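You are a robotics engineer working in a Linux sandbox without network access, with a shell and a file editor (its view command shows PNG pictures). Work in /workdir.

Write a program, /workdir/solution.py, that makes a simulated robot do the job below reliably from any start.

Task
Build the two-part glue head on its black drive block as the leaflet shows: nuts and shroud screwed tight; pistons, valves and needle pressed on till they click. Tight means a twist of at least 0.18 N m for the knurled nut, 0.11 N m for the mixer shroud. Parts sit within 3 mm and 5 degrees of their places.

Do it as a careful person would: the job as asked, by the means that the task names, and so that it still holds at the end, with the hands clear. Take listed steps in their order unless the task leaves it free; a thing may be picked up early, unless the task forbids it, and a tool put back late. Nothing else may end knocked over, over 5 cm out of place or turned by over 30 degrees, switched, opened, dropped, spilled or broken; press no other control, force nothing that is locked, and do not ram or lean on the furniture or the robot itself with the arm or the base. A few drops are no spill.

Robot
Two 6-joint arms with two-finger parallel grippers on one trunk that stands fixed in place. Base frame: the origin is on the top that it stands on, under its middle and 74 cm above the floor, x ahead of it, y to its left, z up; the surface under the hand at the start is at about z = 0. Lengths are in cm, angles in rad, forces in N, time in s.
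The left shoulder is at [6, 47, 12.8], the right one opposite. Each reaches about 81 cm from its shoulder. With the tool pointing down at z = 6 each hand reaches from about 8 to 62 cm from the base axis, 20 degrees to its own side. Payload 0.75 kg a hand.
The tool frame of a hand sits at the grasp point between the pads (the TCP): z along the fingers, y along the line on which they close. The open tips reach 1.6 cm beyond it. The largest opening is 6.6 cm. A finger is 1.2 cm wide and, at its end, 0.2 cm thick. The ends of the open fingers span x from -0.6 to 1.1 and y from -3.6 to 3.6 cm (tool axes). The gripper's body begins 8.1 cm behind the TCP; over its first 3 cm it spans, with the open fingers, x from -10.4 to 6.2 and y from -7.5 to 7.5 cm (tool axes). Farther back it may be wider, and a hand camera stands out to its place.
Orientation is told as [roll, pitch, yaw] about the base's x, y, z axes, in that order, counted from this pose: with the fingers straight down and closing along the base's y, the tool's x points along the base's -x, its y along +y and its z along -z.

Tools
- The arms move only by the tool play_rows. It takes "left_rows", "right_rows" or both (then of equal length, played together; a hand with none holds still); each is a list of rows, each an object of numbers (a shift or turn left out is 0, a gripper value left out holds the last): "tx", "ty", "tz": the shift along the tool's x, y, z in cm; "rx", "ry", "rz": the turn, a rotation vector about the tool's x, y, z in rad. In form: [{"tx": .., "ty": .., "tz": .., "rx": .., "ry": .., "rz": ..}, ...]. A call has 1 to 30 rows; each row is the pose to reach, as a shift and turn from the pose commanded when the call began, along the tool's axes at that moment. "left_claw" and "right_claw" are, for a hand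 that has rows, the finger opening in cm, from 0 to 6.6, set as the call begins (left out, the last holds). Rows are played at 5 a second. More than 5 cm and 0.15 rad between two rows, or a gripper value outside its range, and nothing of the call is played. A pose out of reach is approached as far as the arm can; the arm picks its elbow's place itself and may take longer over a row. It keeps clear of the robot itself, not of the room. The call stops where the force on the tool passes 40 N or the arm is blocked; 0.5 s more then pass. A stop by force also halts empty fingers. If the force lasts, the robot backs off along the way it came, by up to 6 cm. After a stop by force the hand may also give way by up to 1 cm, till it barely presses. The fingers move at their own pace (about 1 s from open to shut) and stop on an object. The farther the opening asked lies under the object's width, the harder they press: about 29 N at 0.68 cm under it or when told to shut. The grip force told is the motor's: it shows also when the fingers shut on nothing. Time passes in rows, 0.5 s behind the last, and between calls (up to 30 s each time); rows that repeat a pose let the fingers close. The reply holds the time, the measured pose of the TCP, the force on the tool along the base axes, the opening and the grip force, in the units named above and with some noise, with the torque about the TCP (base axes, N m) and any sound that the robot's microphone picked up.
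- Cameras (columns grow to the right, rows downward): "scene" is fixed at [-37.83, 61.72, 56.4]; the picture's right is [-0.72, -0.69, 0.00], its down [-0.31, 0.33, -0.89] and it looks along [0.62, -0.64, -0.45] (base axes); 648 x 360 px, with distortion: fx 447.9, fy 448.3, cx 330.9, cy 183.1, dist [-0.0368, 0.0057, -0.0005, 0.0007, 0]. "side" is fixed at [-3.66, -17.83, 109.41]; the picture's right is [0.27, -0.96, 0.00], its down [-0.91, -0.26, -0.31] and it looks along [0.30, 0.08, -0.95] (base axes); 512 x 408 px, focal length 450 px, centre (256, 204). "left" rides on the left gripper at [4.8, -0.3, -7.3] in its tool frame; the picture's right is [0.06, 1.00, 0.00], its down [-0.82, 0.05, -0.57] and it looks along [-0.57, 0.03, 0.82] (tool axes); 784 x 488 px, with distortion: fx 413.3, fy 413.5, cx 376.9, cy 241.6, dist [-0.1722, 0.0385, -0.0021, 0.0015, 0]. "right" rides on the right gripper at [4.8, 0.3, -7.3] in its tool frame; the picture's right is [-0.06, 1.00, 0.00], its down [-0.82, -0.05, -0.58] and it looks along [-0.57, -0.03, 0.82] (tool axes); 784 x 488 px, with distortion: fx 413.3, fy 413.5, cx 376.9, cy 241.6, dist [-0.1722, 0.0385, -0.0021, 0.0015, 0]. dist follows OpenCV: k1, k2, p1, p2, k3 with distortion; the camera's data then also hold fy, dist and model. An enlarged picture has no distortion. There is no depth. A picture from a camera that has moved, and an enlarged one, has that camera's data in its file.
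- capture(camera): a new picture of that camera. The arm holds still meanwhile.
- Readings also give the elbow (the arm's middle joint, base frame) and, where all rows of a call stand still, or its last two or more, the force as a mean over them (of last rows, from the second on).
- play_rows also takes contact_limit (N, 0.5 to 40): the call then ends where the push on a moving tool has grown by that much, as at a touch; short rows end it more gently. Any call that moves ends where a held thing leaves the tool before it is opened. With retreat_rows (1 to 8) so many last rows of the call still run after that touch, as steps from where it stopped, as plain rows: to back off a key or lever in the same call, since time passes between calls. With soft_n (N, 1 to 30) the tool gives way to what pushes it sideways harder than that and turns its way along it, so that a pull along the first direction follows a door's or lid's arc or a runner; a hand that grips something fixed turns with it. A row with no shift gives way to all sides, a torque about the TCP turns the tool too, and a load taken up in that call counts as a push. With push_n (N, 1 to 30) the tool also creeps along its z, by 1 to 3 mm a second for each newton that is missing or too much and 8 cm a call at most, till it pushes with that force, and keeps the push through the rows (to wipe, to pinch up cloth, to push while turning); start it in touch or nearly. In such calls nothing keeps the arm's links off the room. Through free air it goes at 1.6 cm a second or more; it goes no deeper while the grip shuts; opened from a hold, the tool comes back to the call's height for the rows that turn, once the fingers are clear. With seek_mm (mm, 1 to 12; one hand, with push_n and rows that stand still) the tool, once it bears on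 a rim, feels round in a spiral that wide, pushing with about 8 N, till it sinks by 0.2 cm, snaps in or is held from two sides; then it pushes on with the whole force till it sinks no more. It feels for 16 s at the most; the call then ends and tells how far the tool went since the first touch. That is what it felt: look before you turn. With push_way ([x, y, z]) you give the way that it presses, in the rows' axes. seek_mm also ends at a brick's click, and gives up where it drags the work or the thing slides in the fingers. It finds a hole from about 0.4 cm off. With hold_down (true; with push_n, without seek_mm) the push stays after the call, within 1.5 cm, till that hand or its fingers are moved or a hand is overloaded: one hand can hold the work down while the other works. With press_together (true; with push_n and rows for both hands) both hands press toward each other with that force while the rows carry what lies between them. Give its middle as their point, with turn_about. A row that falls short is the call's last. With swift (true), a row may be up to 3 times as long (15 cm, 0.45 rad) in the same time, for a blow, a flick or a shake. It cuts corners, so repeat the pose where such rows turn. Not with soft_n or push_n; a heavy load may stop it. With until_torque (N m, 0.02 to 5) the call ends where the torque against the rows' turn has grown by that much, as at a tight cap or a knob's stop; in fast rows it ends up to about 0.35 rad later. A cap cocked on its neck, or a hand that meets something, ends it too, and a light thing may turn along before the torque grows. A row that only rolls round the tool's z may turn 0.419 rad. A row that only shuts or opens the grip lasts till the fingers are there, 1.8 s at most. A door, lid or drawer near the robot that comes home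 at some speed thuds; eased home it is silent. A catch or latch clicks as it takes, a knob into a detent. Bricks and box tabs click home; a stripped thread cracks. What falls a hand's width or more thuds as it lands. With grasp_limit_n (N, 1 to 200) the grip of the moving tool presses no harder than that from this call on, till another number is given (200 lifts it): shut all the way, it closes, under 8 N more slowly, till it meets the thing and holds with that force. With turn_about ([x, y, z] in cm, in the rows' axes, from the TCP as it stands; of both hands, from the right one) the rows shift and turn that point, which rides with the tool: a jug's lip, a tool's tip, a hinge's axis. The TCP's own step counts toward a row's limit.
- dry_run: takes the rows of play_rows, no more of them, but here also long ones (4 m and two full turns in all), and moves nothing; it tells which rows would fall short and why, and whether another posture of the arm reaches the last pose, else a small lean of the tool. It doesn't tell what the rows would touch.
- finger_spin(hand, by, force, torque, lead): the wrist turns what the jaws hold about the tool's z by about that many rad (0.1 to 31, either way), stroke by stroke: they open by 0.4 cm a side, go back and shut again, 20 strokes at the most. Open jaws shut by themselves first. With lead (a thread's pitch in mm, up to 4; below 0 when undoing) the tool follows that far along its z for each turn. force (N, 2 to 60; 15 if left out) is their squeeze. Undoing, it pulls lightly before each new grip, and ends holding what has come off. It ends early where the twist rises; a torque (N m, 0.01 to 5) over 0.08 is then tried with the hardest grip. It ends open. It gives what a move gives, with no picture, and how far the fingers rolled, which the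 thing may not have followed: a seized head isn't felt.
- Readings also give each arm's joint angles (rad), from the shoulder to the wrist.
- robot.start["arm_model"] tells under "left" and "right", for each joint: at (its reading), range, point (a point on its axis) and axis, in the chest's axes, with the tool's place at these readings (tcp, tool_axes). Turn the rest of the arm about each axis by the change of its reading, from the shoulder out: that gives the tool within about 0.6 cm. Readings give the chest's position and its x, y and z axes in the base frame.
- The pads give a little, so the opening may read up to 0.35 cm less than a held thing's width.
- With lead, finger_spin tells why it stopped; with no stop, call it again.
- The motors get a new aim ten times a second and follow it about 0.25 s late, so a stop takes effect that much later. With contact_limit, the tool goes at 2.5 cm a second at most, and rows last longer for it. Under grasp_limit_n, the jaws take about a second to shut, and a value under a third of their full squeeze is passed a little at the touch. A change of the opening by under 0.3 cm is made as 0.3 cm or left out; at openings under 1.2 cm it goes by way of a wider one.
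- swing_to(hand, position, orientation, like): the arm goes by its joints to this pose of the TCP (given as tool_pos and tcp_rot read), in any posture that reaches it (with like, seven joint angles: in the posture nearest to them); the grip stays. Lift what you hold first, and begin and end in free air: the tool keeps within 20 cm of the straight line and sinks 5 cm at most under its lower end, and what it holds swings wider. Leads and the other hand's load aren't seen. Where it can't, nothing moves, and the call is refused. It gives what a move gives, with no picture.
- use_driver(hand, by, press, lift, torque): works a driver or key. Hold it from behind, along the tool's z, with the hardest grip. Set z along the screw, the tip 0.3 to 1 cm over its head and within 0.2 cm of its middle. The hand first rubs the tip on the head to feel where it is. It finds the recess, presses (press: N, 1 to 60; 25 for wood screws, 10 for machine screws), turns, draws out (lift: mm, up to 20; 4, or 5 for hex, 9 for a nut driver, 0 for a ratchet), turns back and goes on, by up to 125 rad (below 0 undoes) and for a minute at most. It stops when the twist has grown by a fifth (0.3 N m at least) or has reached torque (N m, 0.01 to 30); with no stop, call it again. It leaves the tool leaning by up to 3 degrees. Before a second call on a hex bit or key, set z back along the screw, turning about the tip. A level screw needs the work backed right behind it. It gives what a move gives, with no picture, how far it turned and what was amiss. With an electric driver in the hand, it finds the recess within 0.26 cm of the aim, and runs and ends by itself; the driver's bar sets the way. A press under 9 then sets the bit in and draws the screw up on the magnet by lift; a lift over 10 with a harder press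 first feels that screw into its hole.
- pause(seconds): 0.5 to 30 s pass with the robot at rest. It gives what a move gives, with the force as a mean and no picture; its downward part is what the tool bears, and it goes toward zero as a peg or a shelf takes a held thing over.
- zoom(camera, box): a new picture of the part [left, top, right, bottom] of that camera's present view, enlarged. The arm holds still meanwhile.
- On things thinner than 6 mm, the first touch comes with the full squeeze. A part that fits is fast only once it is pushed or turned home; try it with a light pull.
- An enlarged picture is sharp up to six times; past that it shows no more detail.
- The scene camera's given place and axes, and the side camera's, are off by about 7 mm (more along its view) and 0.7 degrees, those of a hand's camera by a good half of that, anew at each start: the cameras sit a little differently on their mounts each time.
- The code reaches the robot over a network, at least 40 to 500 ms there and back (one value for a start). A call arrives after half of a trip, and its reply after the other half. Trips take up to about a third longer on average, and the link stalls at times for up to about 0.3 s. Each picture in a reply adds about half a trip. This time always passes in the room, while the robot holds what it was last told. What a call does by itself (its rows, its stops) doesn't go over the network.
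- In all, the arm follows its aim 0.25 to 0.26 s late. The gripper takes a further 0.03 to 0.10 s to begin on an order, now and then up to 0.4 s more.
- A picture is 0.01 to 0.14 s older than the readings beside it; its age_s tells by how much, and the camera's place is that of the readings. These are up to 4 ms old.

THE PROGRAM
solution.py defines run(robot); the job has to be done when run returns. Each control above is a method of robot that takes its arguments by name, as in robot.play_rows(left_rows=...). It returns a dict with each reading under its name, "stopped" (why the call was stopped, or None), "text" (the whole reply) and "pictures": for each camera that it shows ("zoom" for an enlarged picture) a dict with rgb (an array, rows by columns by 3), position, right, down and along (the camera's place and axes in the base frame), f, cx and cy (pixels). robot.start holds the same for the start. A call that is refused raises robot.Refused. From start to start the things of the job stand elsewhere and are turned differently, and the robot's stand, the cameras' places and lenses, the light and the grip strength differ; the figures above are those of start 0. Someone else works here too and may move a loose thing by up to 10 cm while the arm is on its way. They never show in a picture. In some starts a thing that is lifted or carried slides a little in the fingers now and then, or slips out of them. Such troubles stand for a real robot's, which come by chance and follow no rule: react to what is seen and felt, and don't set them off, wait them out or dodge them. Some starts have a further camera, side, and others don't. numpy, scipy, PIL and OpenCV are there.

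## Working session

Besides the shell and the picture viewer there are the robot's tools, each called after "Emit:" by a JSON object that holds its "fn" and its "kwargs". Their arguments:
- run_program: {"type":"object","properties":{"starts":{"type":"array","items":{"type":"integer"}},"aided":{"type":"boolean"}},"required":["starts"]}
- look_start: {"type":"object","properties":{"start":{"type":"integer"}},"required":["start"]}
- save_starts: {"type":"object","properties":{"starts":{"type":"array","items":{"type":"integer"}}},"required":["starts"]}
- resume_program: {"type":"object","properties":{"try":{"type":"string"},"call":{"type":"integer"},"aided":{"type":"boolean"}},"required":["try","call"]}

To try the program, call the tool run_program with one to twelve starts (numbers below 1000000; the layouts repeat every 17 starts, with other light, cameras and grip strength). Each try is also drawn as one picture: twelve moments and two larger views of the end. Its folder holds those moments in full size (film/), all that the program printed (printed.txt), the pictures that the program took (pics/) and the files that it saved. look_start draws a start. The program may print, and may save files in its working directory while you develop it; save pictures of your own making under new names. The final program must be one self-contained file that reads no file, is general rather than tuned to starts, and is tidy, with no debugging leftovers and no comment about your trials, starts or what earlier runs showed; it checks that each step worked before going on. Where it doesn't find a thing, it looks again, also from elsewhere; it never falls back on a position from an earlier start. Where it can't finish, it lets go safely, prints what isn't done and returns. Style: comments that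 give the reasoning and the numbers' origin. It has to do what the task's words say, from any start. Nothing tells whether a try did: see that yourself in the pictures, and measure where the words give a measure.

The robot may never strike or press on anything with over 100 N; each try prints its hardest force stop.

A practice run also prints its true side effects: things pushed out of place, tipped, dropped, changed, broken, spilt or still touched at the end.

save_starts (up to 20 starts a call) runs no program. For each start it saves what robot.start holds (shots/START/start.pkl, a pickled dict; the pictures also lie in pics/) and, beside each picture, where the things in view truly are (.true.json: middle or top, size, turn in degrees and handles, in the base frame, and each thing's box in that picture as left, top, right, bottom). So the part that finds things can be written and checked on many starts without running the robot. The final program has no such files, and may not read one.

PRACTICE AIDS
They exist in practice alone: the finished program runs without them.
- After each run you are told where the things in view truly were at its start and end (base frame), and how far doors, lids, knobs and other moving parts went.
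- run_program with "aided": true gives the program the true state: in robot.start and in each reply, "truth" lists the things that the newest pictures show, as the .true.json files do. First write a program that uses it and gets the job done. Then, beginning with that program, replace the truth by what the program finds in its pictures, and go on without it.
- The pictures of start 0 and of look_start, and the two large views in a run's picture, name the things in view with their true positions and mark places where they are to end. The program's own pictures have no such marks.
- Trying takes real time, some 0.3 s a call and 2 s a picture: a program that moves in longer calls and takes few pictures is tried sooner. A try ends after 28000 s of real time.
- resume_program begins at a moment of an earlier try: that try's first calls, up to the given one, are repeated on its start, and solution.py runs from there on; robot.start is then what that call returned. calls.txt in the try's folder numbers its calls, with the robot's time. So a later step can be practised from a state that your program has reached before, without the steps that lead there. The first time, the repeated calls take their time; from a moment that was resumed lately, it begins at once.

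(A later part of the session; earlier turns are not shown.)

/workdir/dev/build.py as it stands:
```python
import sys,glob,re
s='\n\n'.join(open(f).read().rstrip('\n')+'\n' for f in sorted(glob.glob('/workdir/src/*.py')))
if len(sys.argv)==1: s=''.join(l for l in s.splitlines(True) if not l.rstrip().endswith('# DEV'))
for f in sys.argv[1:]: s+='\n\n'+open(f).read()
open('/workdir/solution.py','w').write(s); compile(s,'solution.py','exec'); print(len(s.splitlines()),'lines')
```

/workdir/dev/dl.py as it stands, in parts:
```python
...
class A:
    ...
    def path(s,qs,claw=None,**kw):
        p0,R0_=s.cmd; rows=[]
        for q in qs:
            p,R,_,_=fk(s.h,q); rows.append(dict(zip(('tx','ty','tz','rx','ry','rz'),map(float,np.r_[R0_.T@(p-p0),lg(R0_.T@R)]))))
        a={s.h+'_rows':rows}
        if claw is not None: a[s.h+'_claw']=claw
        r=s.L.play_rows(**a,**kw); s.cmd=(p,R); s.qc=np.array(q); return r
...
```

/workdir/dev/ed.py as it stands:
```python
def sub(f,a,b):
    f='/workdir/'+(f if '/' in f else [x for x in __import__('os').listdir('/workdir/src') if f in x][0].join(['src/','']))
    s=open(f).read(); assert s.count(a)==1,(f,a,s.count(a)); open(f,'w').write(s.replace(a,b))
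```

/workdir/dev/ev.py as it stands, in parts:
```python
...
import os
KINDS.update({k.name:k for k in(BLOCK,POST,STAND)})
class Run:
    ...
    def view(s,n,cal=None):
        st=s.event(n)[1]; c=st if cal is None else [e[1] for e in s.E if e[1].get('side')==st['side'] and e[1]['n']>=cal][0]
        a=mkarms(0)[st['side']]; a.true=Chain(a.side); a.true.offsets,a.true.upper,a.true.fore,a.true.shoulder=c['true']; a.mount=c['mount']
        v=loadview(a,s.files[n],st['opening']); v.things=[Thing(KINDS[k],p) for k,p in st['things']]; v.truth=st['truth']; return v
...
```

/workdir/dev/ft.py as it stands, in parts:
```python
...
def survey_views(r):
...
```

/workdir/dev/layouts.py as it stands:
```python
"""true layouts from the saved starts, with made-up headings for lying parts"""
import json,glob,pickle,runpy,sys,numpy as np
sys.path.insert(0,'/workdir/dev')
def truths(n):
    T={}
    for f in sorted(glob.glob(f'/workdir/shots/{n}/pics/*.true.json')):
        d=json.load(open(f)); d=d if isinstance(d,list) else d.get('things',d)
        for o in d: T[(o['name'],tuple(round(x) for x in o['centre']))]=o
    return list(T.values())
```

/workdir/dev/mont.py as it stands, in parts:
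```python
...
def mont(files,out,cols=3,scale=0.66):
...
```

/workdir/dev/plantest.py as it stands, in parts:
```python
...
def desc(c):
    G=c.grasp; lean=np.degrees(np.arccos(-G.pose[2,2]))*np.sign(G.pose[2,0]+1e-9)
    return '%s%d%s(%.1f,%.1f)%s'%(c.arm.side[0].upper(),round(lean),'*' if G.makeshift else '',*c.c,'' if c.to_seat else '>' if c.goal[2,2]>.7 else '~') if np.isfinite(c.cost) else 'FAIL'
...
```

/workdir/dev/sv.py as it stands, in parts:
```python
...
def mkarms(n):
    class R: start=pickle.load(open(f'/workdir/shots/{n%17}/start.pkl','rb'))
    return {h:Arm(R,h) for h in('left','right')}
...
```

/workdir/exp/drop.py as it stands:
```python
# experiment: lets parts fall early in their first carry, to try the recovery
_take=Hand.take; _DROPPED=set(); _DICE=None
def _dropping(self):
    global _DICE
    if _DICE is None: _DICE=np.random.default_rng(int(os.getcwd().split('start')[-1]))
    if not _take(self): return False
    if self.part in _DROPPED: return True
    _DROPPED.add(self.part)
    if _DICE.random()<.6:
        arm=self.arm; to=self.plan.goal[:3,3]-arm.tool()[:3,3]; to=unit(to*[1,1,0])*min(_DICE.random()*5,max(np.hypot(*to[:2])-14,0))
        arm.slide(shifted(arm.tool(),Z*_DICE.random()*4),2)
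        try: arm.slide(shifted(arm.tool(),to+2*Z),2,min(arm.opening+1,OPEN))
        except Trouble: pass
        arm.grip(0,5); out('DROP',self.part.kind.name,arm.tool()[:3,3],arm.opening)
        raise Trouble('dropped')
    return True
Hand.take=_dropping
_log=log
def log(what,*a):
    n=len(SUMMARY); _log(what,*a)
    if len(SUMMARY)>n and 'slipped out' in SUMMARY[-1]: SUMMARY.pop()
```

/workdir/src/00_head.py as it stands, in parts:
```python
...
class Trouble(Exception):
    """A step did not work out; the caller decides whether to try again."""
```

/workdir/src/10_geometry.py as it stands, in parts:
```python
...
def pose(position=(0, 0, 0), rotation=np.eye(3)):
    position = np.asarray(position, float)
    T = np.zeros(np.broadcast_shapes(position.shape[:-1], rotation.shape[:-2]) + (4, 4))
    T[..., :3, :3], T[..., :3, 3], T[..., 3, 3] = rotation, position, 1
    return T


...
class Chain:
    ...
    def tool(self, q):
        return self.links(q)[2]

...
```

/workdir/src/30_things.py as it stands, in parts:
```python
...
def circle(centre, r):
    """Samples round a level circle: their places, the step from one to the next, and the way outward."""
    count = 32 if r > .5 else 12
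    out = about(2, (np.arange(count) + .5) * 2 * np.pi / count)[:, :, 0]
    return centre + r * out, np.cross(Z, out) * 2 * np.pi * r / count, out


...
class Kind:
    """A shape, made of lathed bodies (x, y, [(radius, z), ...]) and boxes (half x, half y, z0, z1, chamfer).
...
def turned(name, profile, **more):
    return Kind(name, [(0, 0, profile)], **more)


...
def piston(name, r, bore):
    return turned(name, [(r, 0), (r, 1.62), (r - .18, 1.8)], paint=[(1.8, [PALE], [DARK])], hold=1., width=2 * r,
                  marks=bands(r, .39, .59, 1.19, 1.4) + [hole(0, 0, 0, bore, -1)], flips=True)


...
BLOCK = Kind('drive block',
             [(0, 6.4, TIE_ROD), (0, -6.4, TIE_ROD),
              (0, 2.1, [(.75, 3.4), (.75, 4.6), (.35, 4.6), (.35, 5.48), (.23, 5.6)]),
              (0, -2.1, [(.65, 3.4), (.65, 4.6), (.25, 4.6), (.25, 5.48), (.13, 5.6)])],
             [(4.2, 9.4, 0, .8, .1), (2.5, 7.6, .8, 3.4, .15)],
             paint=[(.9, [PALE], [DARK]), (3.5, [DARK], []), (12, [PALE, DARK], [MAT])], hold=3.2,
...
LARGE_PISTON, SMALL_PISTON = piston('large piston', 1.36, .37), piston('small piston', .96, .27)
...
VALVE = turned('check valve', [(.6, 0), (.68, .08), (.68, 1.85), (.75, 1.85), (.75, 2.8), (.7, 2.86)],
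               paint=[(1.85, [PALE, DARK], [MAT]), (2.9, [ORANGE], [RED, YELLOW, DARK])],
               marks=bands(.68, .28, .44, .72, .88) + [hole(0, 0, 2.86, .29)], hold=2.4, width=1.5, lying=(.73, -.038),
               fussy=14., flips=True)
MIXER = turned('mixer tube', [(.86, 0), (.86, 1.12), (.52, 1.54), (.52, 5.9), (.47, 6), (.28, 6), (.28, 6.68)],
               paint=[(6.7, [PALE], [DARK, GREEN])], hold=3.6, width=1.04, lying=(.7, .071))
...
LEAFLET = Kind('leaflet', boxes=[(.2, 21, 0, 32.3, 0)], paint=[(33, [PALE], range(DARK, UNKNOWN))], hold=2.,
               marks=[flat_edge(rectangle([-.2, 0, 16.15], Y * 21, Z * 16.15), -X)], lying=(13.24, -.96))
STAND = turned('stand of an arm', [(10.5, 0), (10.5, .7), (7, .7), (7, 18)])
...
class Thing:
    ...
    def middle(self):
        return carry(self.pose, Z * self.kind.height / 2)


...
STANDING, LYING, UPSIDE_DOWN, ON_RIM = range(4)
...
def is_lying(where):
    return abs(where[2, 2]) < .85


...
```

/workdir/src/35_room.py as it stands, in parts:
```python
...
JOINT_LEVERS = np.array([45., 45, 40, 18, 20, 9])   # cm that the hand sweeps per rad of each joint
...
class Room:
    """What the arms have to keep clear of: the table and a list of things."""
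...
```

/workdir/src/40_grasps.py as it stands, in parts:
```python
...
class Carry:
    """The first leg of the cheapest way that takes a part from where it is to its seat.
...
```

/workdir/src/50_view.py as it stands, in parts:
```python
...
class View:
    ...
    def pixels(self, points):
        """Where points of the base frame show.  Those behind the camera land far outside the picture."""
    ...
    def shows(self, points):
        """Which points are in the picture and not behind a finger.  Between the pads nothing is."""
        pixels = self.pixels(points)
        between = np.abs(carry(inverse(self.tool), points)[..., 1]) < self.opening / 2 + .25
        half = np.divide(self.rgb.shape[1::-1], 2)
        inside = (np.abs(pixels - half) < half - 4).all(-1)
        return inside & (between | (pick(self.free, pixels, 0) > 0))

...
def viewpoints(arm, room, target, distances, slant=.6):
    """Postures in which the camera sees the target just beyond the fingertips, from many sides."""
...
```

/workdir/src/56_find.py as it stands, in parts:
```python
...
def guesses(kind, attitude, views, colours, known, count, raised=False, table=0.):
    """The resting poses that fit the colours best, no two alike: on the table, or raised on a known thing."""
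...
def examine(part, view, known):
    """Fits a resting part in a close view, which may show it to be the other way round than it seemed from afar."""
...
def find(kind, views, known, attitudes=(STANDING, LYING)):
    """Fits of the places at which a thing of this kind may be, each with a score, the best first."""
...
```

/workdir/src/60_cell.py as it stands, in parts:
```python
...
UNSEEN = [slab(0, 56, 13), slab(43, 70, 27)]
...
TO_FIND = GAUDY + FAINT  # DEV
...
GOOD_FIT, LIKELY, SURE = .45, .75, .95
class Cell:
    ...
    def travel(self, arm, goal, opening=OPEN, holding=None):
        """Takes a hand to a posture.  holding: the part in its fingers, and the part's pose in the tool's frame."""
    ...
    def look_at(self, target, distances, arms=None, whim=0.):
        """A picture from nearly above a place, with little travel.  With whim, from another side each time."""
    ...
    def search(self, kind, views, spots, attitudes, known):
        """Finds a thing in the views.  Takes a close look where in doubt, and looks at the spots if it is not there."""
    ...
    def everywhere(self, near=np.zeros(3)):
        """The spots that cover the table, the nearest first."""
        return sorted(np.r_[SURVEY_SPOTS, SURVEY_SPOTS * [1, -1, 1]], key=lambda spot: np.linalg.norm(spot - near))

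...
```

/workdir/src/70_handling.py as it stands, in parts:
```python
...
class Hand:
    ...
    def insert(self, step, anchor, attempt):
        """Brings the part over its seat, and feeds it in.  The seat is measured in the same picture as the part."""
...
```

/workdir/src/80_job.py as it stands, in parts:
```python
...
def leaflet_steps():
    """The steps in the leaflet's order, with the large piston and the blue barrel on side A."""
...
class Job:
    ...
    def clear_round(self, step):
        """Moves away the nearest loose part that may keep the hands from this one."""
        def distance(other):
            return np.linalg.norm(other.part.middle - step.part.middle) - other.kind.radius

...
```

View /tmp/a.png

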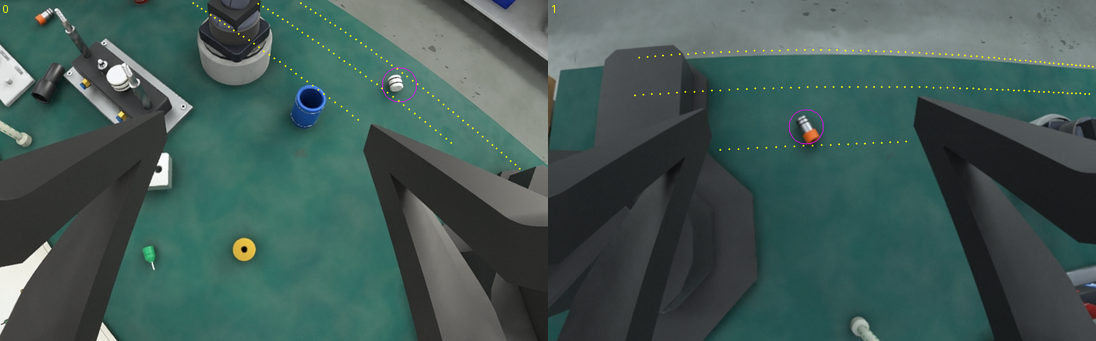

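```bash
cd /workdir; cat > /tmp/e.py <<'E'
import sys; sys.path.insert(0,'/workdir/dev')
from ed import sub
sub('56_find',"np.mgrid[-3:52:step, -52:52:step, :1].reshape(3, -1).T","np.mgrid[-14:52:step, -52:52:step, :1].reshape(3, -1).T   # from the table's edge to the bins")
sub('56_find',"if part.kind in (LARGE_PISTON, SMALL_PISTON):","if part.kind in PISTONS:")
sub('30_things',"LARGE_PISTON, SMALL_PISTON = piston(","PISTONS = LARGE_PISTON, SMALL_PISTON = piston(")
sub('30_things',"""(7, .7), (7, 18)])
# The robot""","""(7, .7), (7, 18)])
STAND.prisms.append(([-14, 0, 1], [8, 5, 1], 0))   # its clamp at the table's edge
# The robot""")
sub('60_cell','''    def look_at(self, target, distances, arms=None, whim=0.):
        """A picture from nearly above a place, with little travel.  With whim, from another side each time."""
''','''    def look_at(self, target, distances, arms=None, whim=0., along=Z):
        """A picture from nearly above a place, with little travel.  With whim, from another side each time.

        The line of sight leans towards the line `along`.
        """
''')
sub('60_cell',"""                steep = -(arm.tool(postures) @ arm.mount)[:, 2, 2]
                costs = np.linalg.norm((postures - arm.q) * JOINT_LEVERS, axis=1) / 30 - 6 * steep
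""","""                aligned = np.abs((arm.tool(postures) @ arm.mount)[:, :3, 2] @ along)
                costs = np.linalg.norm((postures - arm.q) * JOINT_LEVERS, axis=1) / 30 - 6 * aligned
""")
sub('60_cell',"""            elif rivals and rivals[0].score > LIKELY:
                return rivals[0].pose
""","""            elif rivals and rivals[0].score > LIKELY:
                found = Thing(kind, rivals[0].pose)
                if kind in PISTONS and is_lying(found.pose):   # its ends differ only where one of them is seen
                    return examine(found, self.look_at(found.middle, (17, 23), along=found.pose[:3, 2]), known).pose
                return found.pose
""")
sub('80_job',"""            if not later:
                self.clear_round(step)
""","""            if not later:
                self.clear_round(step)
                for thing in cell.things:   # the leaflet's wide margin is given up; a brush does it no harm
                    thing.margin = min(thing.margin, .25 if part.troubles == 0 else thing.margin)
""")
E
python3 /tmp/e.py; grep -n "margin" src/*.py | cut -c1-170
```

```text
src/30_things.py:193:    def __init__(self, kind, where, margin=.25):
src/30_things.py:195:        self.margin = margin   # how far off its place may be, sideways
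src/35_room.py:40:        self.solids = [(inverse(thing.pose @ pose(centre)), np.array(half) - [r, r, 0], r, thing.margin,
src/35_room.py:48:        for to_local, half, r, margin, centre, size in self.solids:
src/35_room.py:49:            reach = size + margin + beyond
src/35_room.py:53:            side = np.hypot(np.maximum(out[:, 0], 0), np.maximum(out[:, 1], 0)) - r - margin
src/40_grasps.py:101:    A clearance just under nothing only eats into the margins, and is let pass as a last resort.
src/80_job.py:76:                for thing in cell.things:   # the leaflet's wide margin is given up; a brush does it no harm
src/80_job.py:77:                    thing.margin = min(thing.margin, .25 if part.troubles == 0 else thing.margin)
```

```bash
cd /workdir; cat > /tmp/e.py <<'E'
import sys; sys.path.insert(0,'/workdir/dev')
from ed import sub
sub('80_job',"""                for thing in cell.things:   # the leaflet's wide margin is given up; a brush does it no harm
                    thing.margin = min(thing.margin, .25 if part.troubles == 0 else thing.margin)
""","""                for thing in cell.things:
                    if thing.kind is LEAFLET and Room([thing]).distance(part.middle) < 2:
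                        thing.margin /= 4   # a brush does it no harm
""")
sub('60_cell',"        The line of sight leans towards the line `along`.\n","        The line of sight leans towards `along` or against it, the more the longer that vector is.\n")
sub('60_cell',"""                    return examine(found, self.look_at(found.middle, (17, 23), along=found.pose[:3, 2]), known).pose
""","""                    view = self.look_at(found.middle, (17, 23), along=3 * found.pose[:3, 2])
                    return examine(found, view, known).pose
""")
E
python3 /tmp/e.py; python3 dev/build.py exp/dev.py; cd dev; (OMP_NUM_THREADS=1 python3 ft.py '036_start6* 036_start7[1-3]' > /tmp/f1.txt 2>&1 &) ; OMP_NUM_THREADS=1 timeout 560 python3 ft.py '036_start7[4-9]' > /tmp/f2.txt 2>&1; cat /tmp/f1.txt /tmp/f2.txt
```

```text
2174 lines
Traceback (most recent call last):
  File "/workdir/dev/ft.py", line 30, in <module>
    fits=find(k,V,known)
  File "/workdir/solution.py", line 1302, in find
    colours, fits = [view.unexplained(known) for view in views], []
                     ~~~~~~~~~~~~~~~~^^^^^^^
  File "/workdir/solution.py", line 1008, in unexplained
    patches.append((top, sum(thing.kind.coat(centre[2]), [])))
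                             ~~~~~~~~~~~~~~~^^^^^^^^^^^
  File "/workdir/solution.py", line 493, in coat
    return next((list(own), list(allowed)) for top, own, allowed in self.paint if height <= top)
StopIteration
Traceback (most recent call last):
  File "/workdir/dev/ft.py", line 30, in <module>
    fits=find(k,V,known)
  File "/workdir/solution.py", line 1302, in find
    colours, fits = [view.unexplained(known) for view in views], []
                     ~~~~~~~~~~~~~~~~^^^^^^^
  File "/workdir/solution.py", line 1008, in unexplained
    patches.append((top, sum(thing.kind.coat(centre[2]), [])))
                             ~~~~~~~~~~~~~~~^^^^^^^^^^^
  File "/workdir/solution.py", line 493, in coat
    return next((list(own), list(allowed)) for top, own, allowed in self.paint if height <= top)
StopIteration
```

```bash
cd /workdir; cat > /tmp/e.py <<'E'
import sys; sys.path.insert(0,'/workdir/dev')
from ed import sub
sub('30_things',"""STAND = turned('stand of an arm', [(10.5, 0), (10.5, .7), (7, .7), (7, 18)])
STAND.prisms.append(([-14, 0, 1], [8, 5, 1], 0))   # its clamp at the table's edge
""","""STAND = Kind('stand of an arm, with its clamp',
             [(0, 0, [(10.5, 0), (10.5, .7), (7, .7), (7, 18)]), (-15.5, 0, [(6.5, 0), (6.5, 2)])])
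""")
E
python3 /tmp/e.py; sed -i "s/^KINDS.update({k.name:k for k in(BLOCK,POST,STAND)})/KINDS.update({k.name:k for k in(BLOCK,POST,STAND)}); KINDS['stand of an arm']=STAND/" dev/ev.py; python3 dev/build.py exp/dev.py; cd dev; (OMP_NUM_THREADS=1 python3 ft.py '036_start6* 036_start7[1-3]' > /tmp/f1.txt 2>&1 &) ; OMP_NUM_THREADS=1 timeout 560 python3 ft.py '036_start7[4-9]' > /tmp/f2.txt 2>&1; sleep 5; cat /tmp/f1.txt /tmp/f2.txt
```

```text
2174 lines
036_start60 14 mani 1.54/0.76 barr 1.11/0.61 barr 1.14/0.38 nut 1.14/0.54 valv 1.02/0.49 shro 0.96/0.69 lar 1.12/0.45 tube 1.10/0.70 sma 1.16/0.43 need 1.13/0.36
036_start68 15 mani 1.48/0.70 barr 1.10/0.59 barr 1.12/0.37 nut 1.16/0.44 valv 0.77/0.36 shro 0.99/0.53 lar 0.98/0.56 tube 1.03/0.52 sma 1.13/0.38 need 1.07/0.36
036_start69 14 mani 1.33/0.55 barr 1.02/0.51 barr 1.09/0.22 nut 1.10/0.35 valv 0.98/0.32 shro 0.95/0.54 lar 1.07/0.48 tube 1.08/0.61 sma 1.10/0.39 need 1.04/0.40
036_start71 14 mani 1.49/0.64 barr 1.06/0.61 barr 1.14/0.38 nut 1.18/0.55 valv 0.95/0.21 shro 0.91/0.54 lar 1.06/0.58 tube 0.98/0.59 sma 1.09/0.43 need 1.05/0.45
036_start72 14 mani 1.37/0.55 barr 1.05/0.72 barr 1.09/0.36 nut 1.14/0.48 valv 0.85/0.26 shro 0.91/0.54 lar 1.05/0.56 tube 1.11/1.03! sma 1.13/0.49 need 1.08/0.29
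036_start74 14 mani 1.42/0.41 barr 0.99/0.65 barr 1.15/0.44 nut 1.18/0.34 valv 1.01/0.28 shro 0.93/0.53 lar 1.01/0.48 tube 1.06/0.70 sma 1.08/0.41 need 1.04/0.22
036_start75 15 mani 1.48/0.75 barr 1.02/0.77 barr 1.14/0.58 nut 1.14/0.41 valv 1.00/0.35 shro 1.01/0.59 lar 1.08/0.51 tube 1.07/0.45 sma 1.04/0.13 need 1.07/0.37
036_start76 14 mani 1.44/0.56 barr 1.06/0.61 barr 1.14/0.72 nut 1.06/0.47 valv 1.02/0.27 shro 0.92/0.28 lar 1.04/0.45 tube 1.14/0.62 sma 1.14/0.39 need 1.07/0.30
036_start77 14 mani 1.40/0.72 barr 1.03/0.71 barr 1.09/0.42 nut 1.09/0.49 valv 1.00/0.56 shro 0.92/0.57 lar 1.02/0.45 tube 1.09/0.36 sma 1.04/0.24 need 1.12/0.40
036_start78 15 mani 1.36/0.55 barr 1.02/0.51 barr 1.04/0.34 nut 1.06/0.41 valv 0.93/0.38 shro 0.84/0.52 lar 1.03/0.46 tube 1.03/0.52 sma 1.04/0.34 need 1.03/0.18
036_start79 14 mani 1.54/0.81 barr 1.07/0.73 barr 1.14/0.56 nut 1.22/0.47 valv 0.94/0.00 shro 0.97/0.40 lar 1.09/0.45 tube 0.91/0.68 sma 1.14/0.42 need 1.14/0.29
```

```bash
cd /workdir; cat /tmp/f1.txt | tail -1; grep "find mixer tube" runs/036_start72/log.txt | cut -c1-160; cat > /tmp/v.py <<'E'
import sys; sys.path.insert(0,'/workdir/dev')
from ft import *
r=Run('036_start72'); V,things,T=survey_views(r); V=[v for v in V if v.pose[2,3]>31.5][:16]
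known=[t for t in things if t.kind not in TO_FIND[TO_FIND.index(MIXER):]]
for f in find(MIXER,V,known)[:4]: print(Thing(MIXER,f.pose).middle,f.pose[:3,2],f.colour,f.quality,f.score)
print([o for o in T if 'mixer tube' in o['name']])
r=Run('039_start5'); V=[r.view(n) for n in (838,840)]
known=[t for t in V[0].things if not (t.kind is VALVE and t.middle[2]<9.9)]
for f in find(VALVE,V,known,[STANDING,LYING,UPSIDE_DOWN])[:3]: print(f.colour,f.quality,f.score,f.pose[:3,2])
E
OMP_NUM_THREADS=1 python3 /tmp/v.py | cut -c1-300
```

```text
036_start73 14 mani 1.30/0.51 barr 1.03/0.56 barr 1.05/0.47 nut 1.05/0.40 valv 0.89/-0.05 shro 0.89/0.49 lar 0.94/0.42 tube 1.11/0.52 sma 1.05/0.37 need 1.07/0.20
64 find mixer tube [12.54 -3.62] z1.0 c0.89 q0.68 s1.13; [ 52.01 -50.28] z-0.1 c0.38 q0.56 s0.75
[12.54 -3.63  3.3 ] [0. 0. 1.] 0.8980891719745223 0.6648364274887812 1.1138810134760424
[-10.55  38.74   0.72] [-0.02 -1.   -0.06] 0.7272727272727273 0.6638869135591304 1.027523277195494
[-10.6   32.81   0.65] [ 0.04  1.   -0.07] 0.6785714285714286 0.26638816706076723 0.6056738813464815
[-10.61  29.33   0.67] [ 0.03 -1.   -0.08] 0.4098360655737705 0.2948611207682696 0.49977915355515484
[{'name': 'mixer tube', 'centre': [13.2, -3.6, 3.4], 'size': [1.7, 1.7, 6.7], 'yaw': -24.0, 'tilt': 0, 'foot_top_z': [0.0, 6.7]}]
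0.7528301814817032 0.579847940674928 0.8762630314157797 [ 0. -0. -1.]
0.5428571428571428 0.3696438865139415 0.5610724579425129 [-0. -0. -1.]
0.610000010899135 0.24950781231355304 0.5545078177631205 [ 0.41 -0.91  0.07]
```

```bash
cd /workdir; cat > /tmp/v.py <<'E'
import sys; sys.path.insert(0,'/workdir/dev')
from ft import *
r=Run('036_start72'); V,things,T=survey_views(r); V=[v for v in V if v.pose[2,3]>31.5][:16]
P=np.array([[-10.55,38.74,.7]]); ims=[]
for v in V:
    if v.shows(P)[0]:
        im=v.raw.copy(); cv2.circle(im,tuple(v.pixels(P)[0].astype(int)),45,(255,0,255),1); ims.append(im)
print(len(ims)); mont(ims[:2],'/tmp/a.png',2,.7)
E
OMP_NUM_THREADS=1 python3 /tmp/v.py | cut -c1-300
```

```text
1
```

View /tmp/a.png

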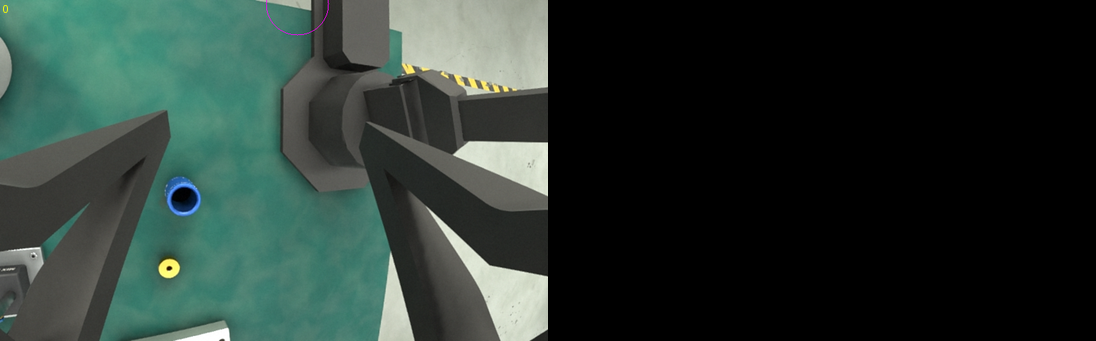

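```bash
cd /workdir; cat > /tmp/e.py <<'E'
import sys; sys.path.insert(0,'/workdir/dev')
from ed import sub
sub('56_find',"np.mgrid[-14:52:step, -52:52:step, :1].reshape(3, -1).T   # from the table's edge to the bins","np.mgrid[back:52:step, -52:52:step, :1].reshape(3, -1).T")
sub('56_find',"def guesses(kind, attitude, views, colours, known, count, raised=False, table=0.):","def guesses(kind, attitude, views, colours, known, count, raised=False, table=0., back=WORK_BACK):")
sub('56_find',"def find(kind, views, known, attitudes=(STANDING, LYING)):","def find(kind, views, known, attitudes=(STANDING, LYING), back=WORK_BACK):")
sub('56_find',"known, 2 if raised else 5, raised)","known, 2 if raised else 5, raised, back=back)")
sub('56_find',"""finding a thing

""","""finding a thing

# How far back things are looked for.  Only a part that rolls gets behind the robot's post, where the
# pale floor beyond the table's edge may look like one.
WORK_BACK, TABLE_BACK = -3, -14


""")
sub('60_cell',"def search(self, kind, views, spots, attitudes, known):","def search(self, kind, views, spots, attitudes, known, back=WORK_BACK):")
sub('60_cell',"find(kind, views, known, attitudes) if views","find(kind, views, known, attitudes, back) if views")
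sub('60_cell',"""        where = self.search(part.kind, [], list(around) + self.everywhere(near), attitudes, self.known(part))
        if where is None:
            raise Trouble(f'the {part.kind.name} is lost')
        part.pose = where""","""        views = []
        for back, spots in (WORK_BACK, [*around, *self.everywhere(near)]), (TABLE_BACK, [[-6, 22, 0], [-6, -22, 0]]):
            where = self.search(part.kind, views, np.array(spots), attitudes, self.known(part), back)
            if where is not None:
                part.pose = where
                return
        raise Trouble(f'the {part.kind.name} is lost')""")
E
python3 /tmp/e.py; python3 dev/build.py exp/dev.py; cat > /tmp/v.py <<'E'
import sys; sys.path.insert(0,'/workdir/dev')
from ev import *
from plantest import desc
for name,kind,i in(('039_start14',SMALL_PISTON,1),('039_start9',VALVE,8)):
    r=Run(name); ns=[e[1]['n'] for e in r.E if e[0]=='picture'][-17:]; V=[r.view(n) for n in ns]
    cand=[t for t in V[0].things if t.kind is kind]; p=min(cand,key=lambda t:t.pose[2,3] if kind is not VALVE else t.middle[1])
    known=[t for t in V[0].things if t is not p]; t0=time.time()
    F=find(kind,V,known,[STANDING,LYING,UPSIDE_DOWN],TABLE_BACK)
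    print(name,[(Thing(kind,f.pose).middle.round(1),round(f.score,2)) for f in F[:4]],time.time()-t0)
    arms=list(mkarms(int(name.split('start')[1])).values()); B=[t for t in known if t.kind is BLOCK][0].pose; s=leaflet_steps()[i]
    c=Carry(arms,Room(known),kind,F[0].pose,B@s.seat,2.4); print(desc(c))
    m=Thing(kind,F[0].pose).middle
    for a in arms: print([len(viewpoints(a,Room(known+UNSEEN),t,d,.5)) for t,d in((m,(19,24)),(np.array([-6,22*np.sign(m[1]),0]),(30,38)))])
E
OMP_NUM_THREADS=1 python3 /tmp/v.py | cut -c1-300
```

```text
2182 lines
039_start14 [(array([-10.9,  20. ,   1. ]), np.float64(0.85)), (array([-10.8,  20.2,   0.8]), np.float64(0.78)), (array([-10.7,  20.2,   0.8]), np.float64(0.78)), (array([49.6, 29.2,  1.1]), np.float64(0.63))] 3.021371603012085
FAIL
[0, 30]
[0, 0]
039_start9 [(array([ -4.6, -30.6,   0.7]), np.float64(1.05)), (array([ -4.6, -30.6,   0.7]), np.float64(1.05)), (array([ -4.7, -30.4,   0.7]), np.float64(0.94)), (array([ -4.6, -29.8,   0.8]), np.float64(0.49))] 2.1207334995269775
R38*(1.4,1.2)~
[0, 0]
[0, 30]
```

```bash
cd /workdir; python3 dev/build.py exp/dev.py exp/drop.py
```

```text
2205 lines
```

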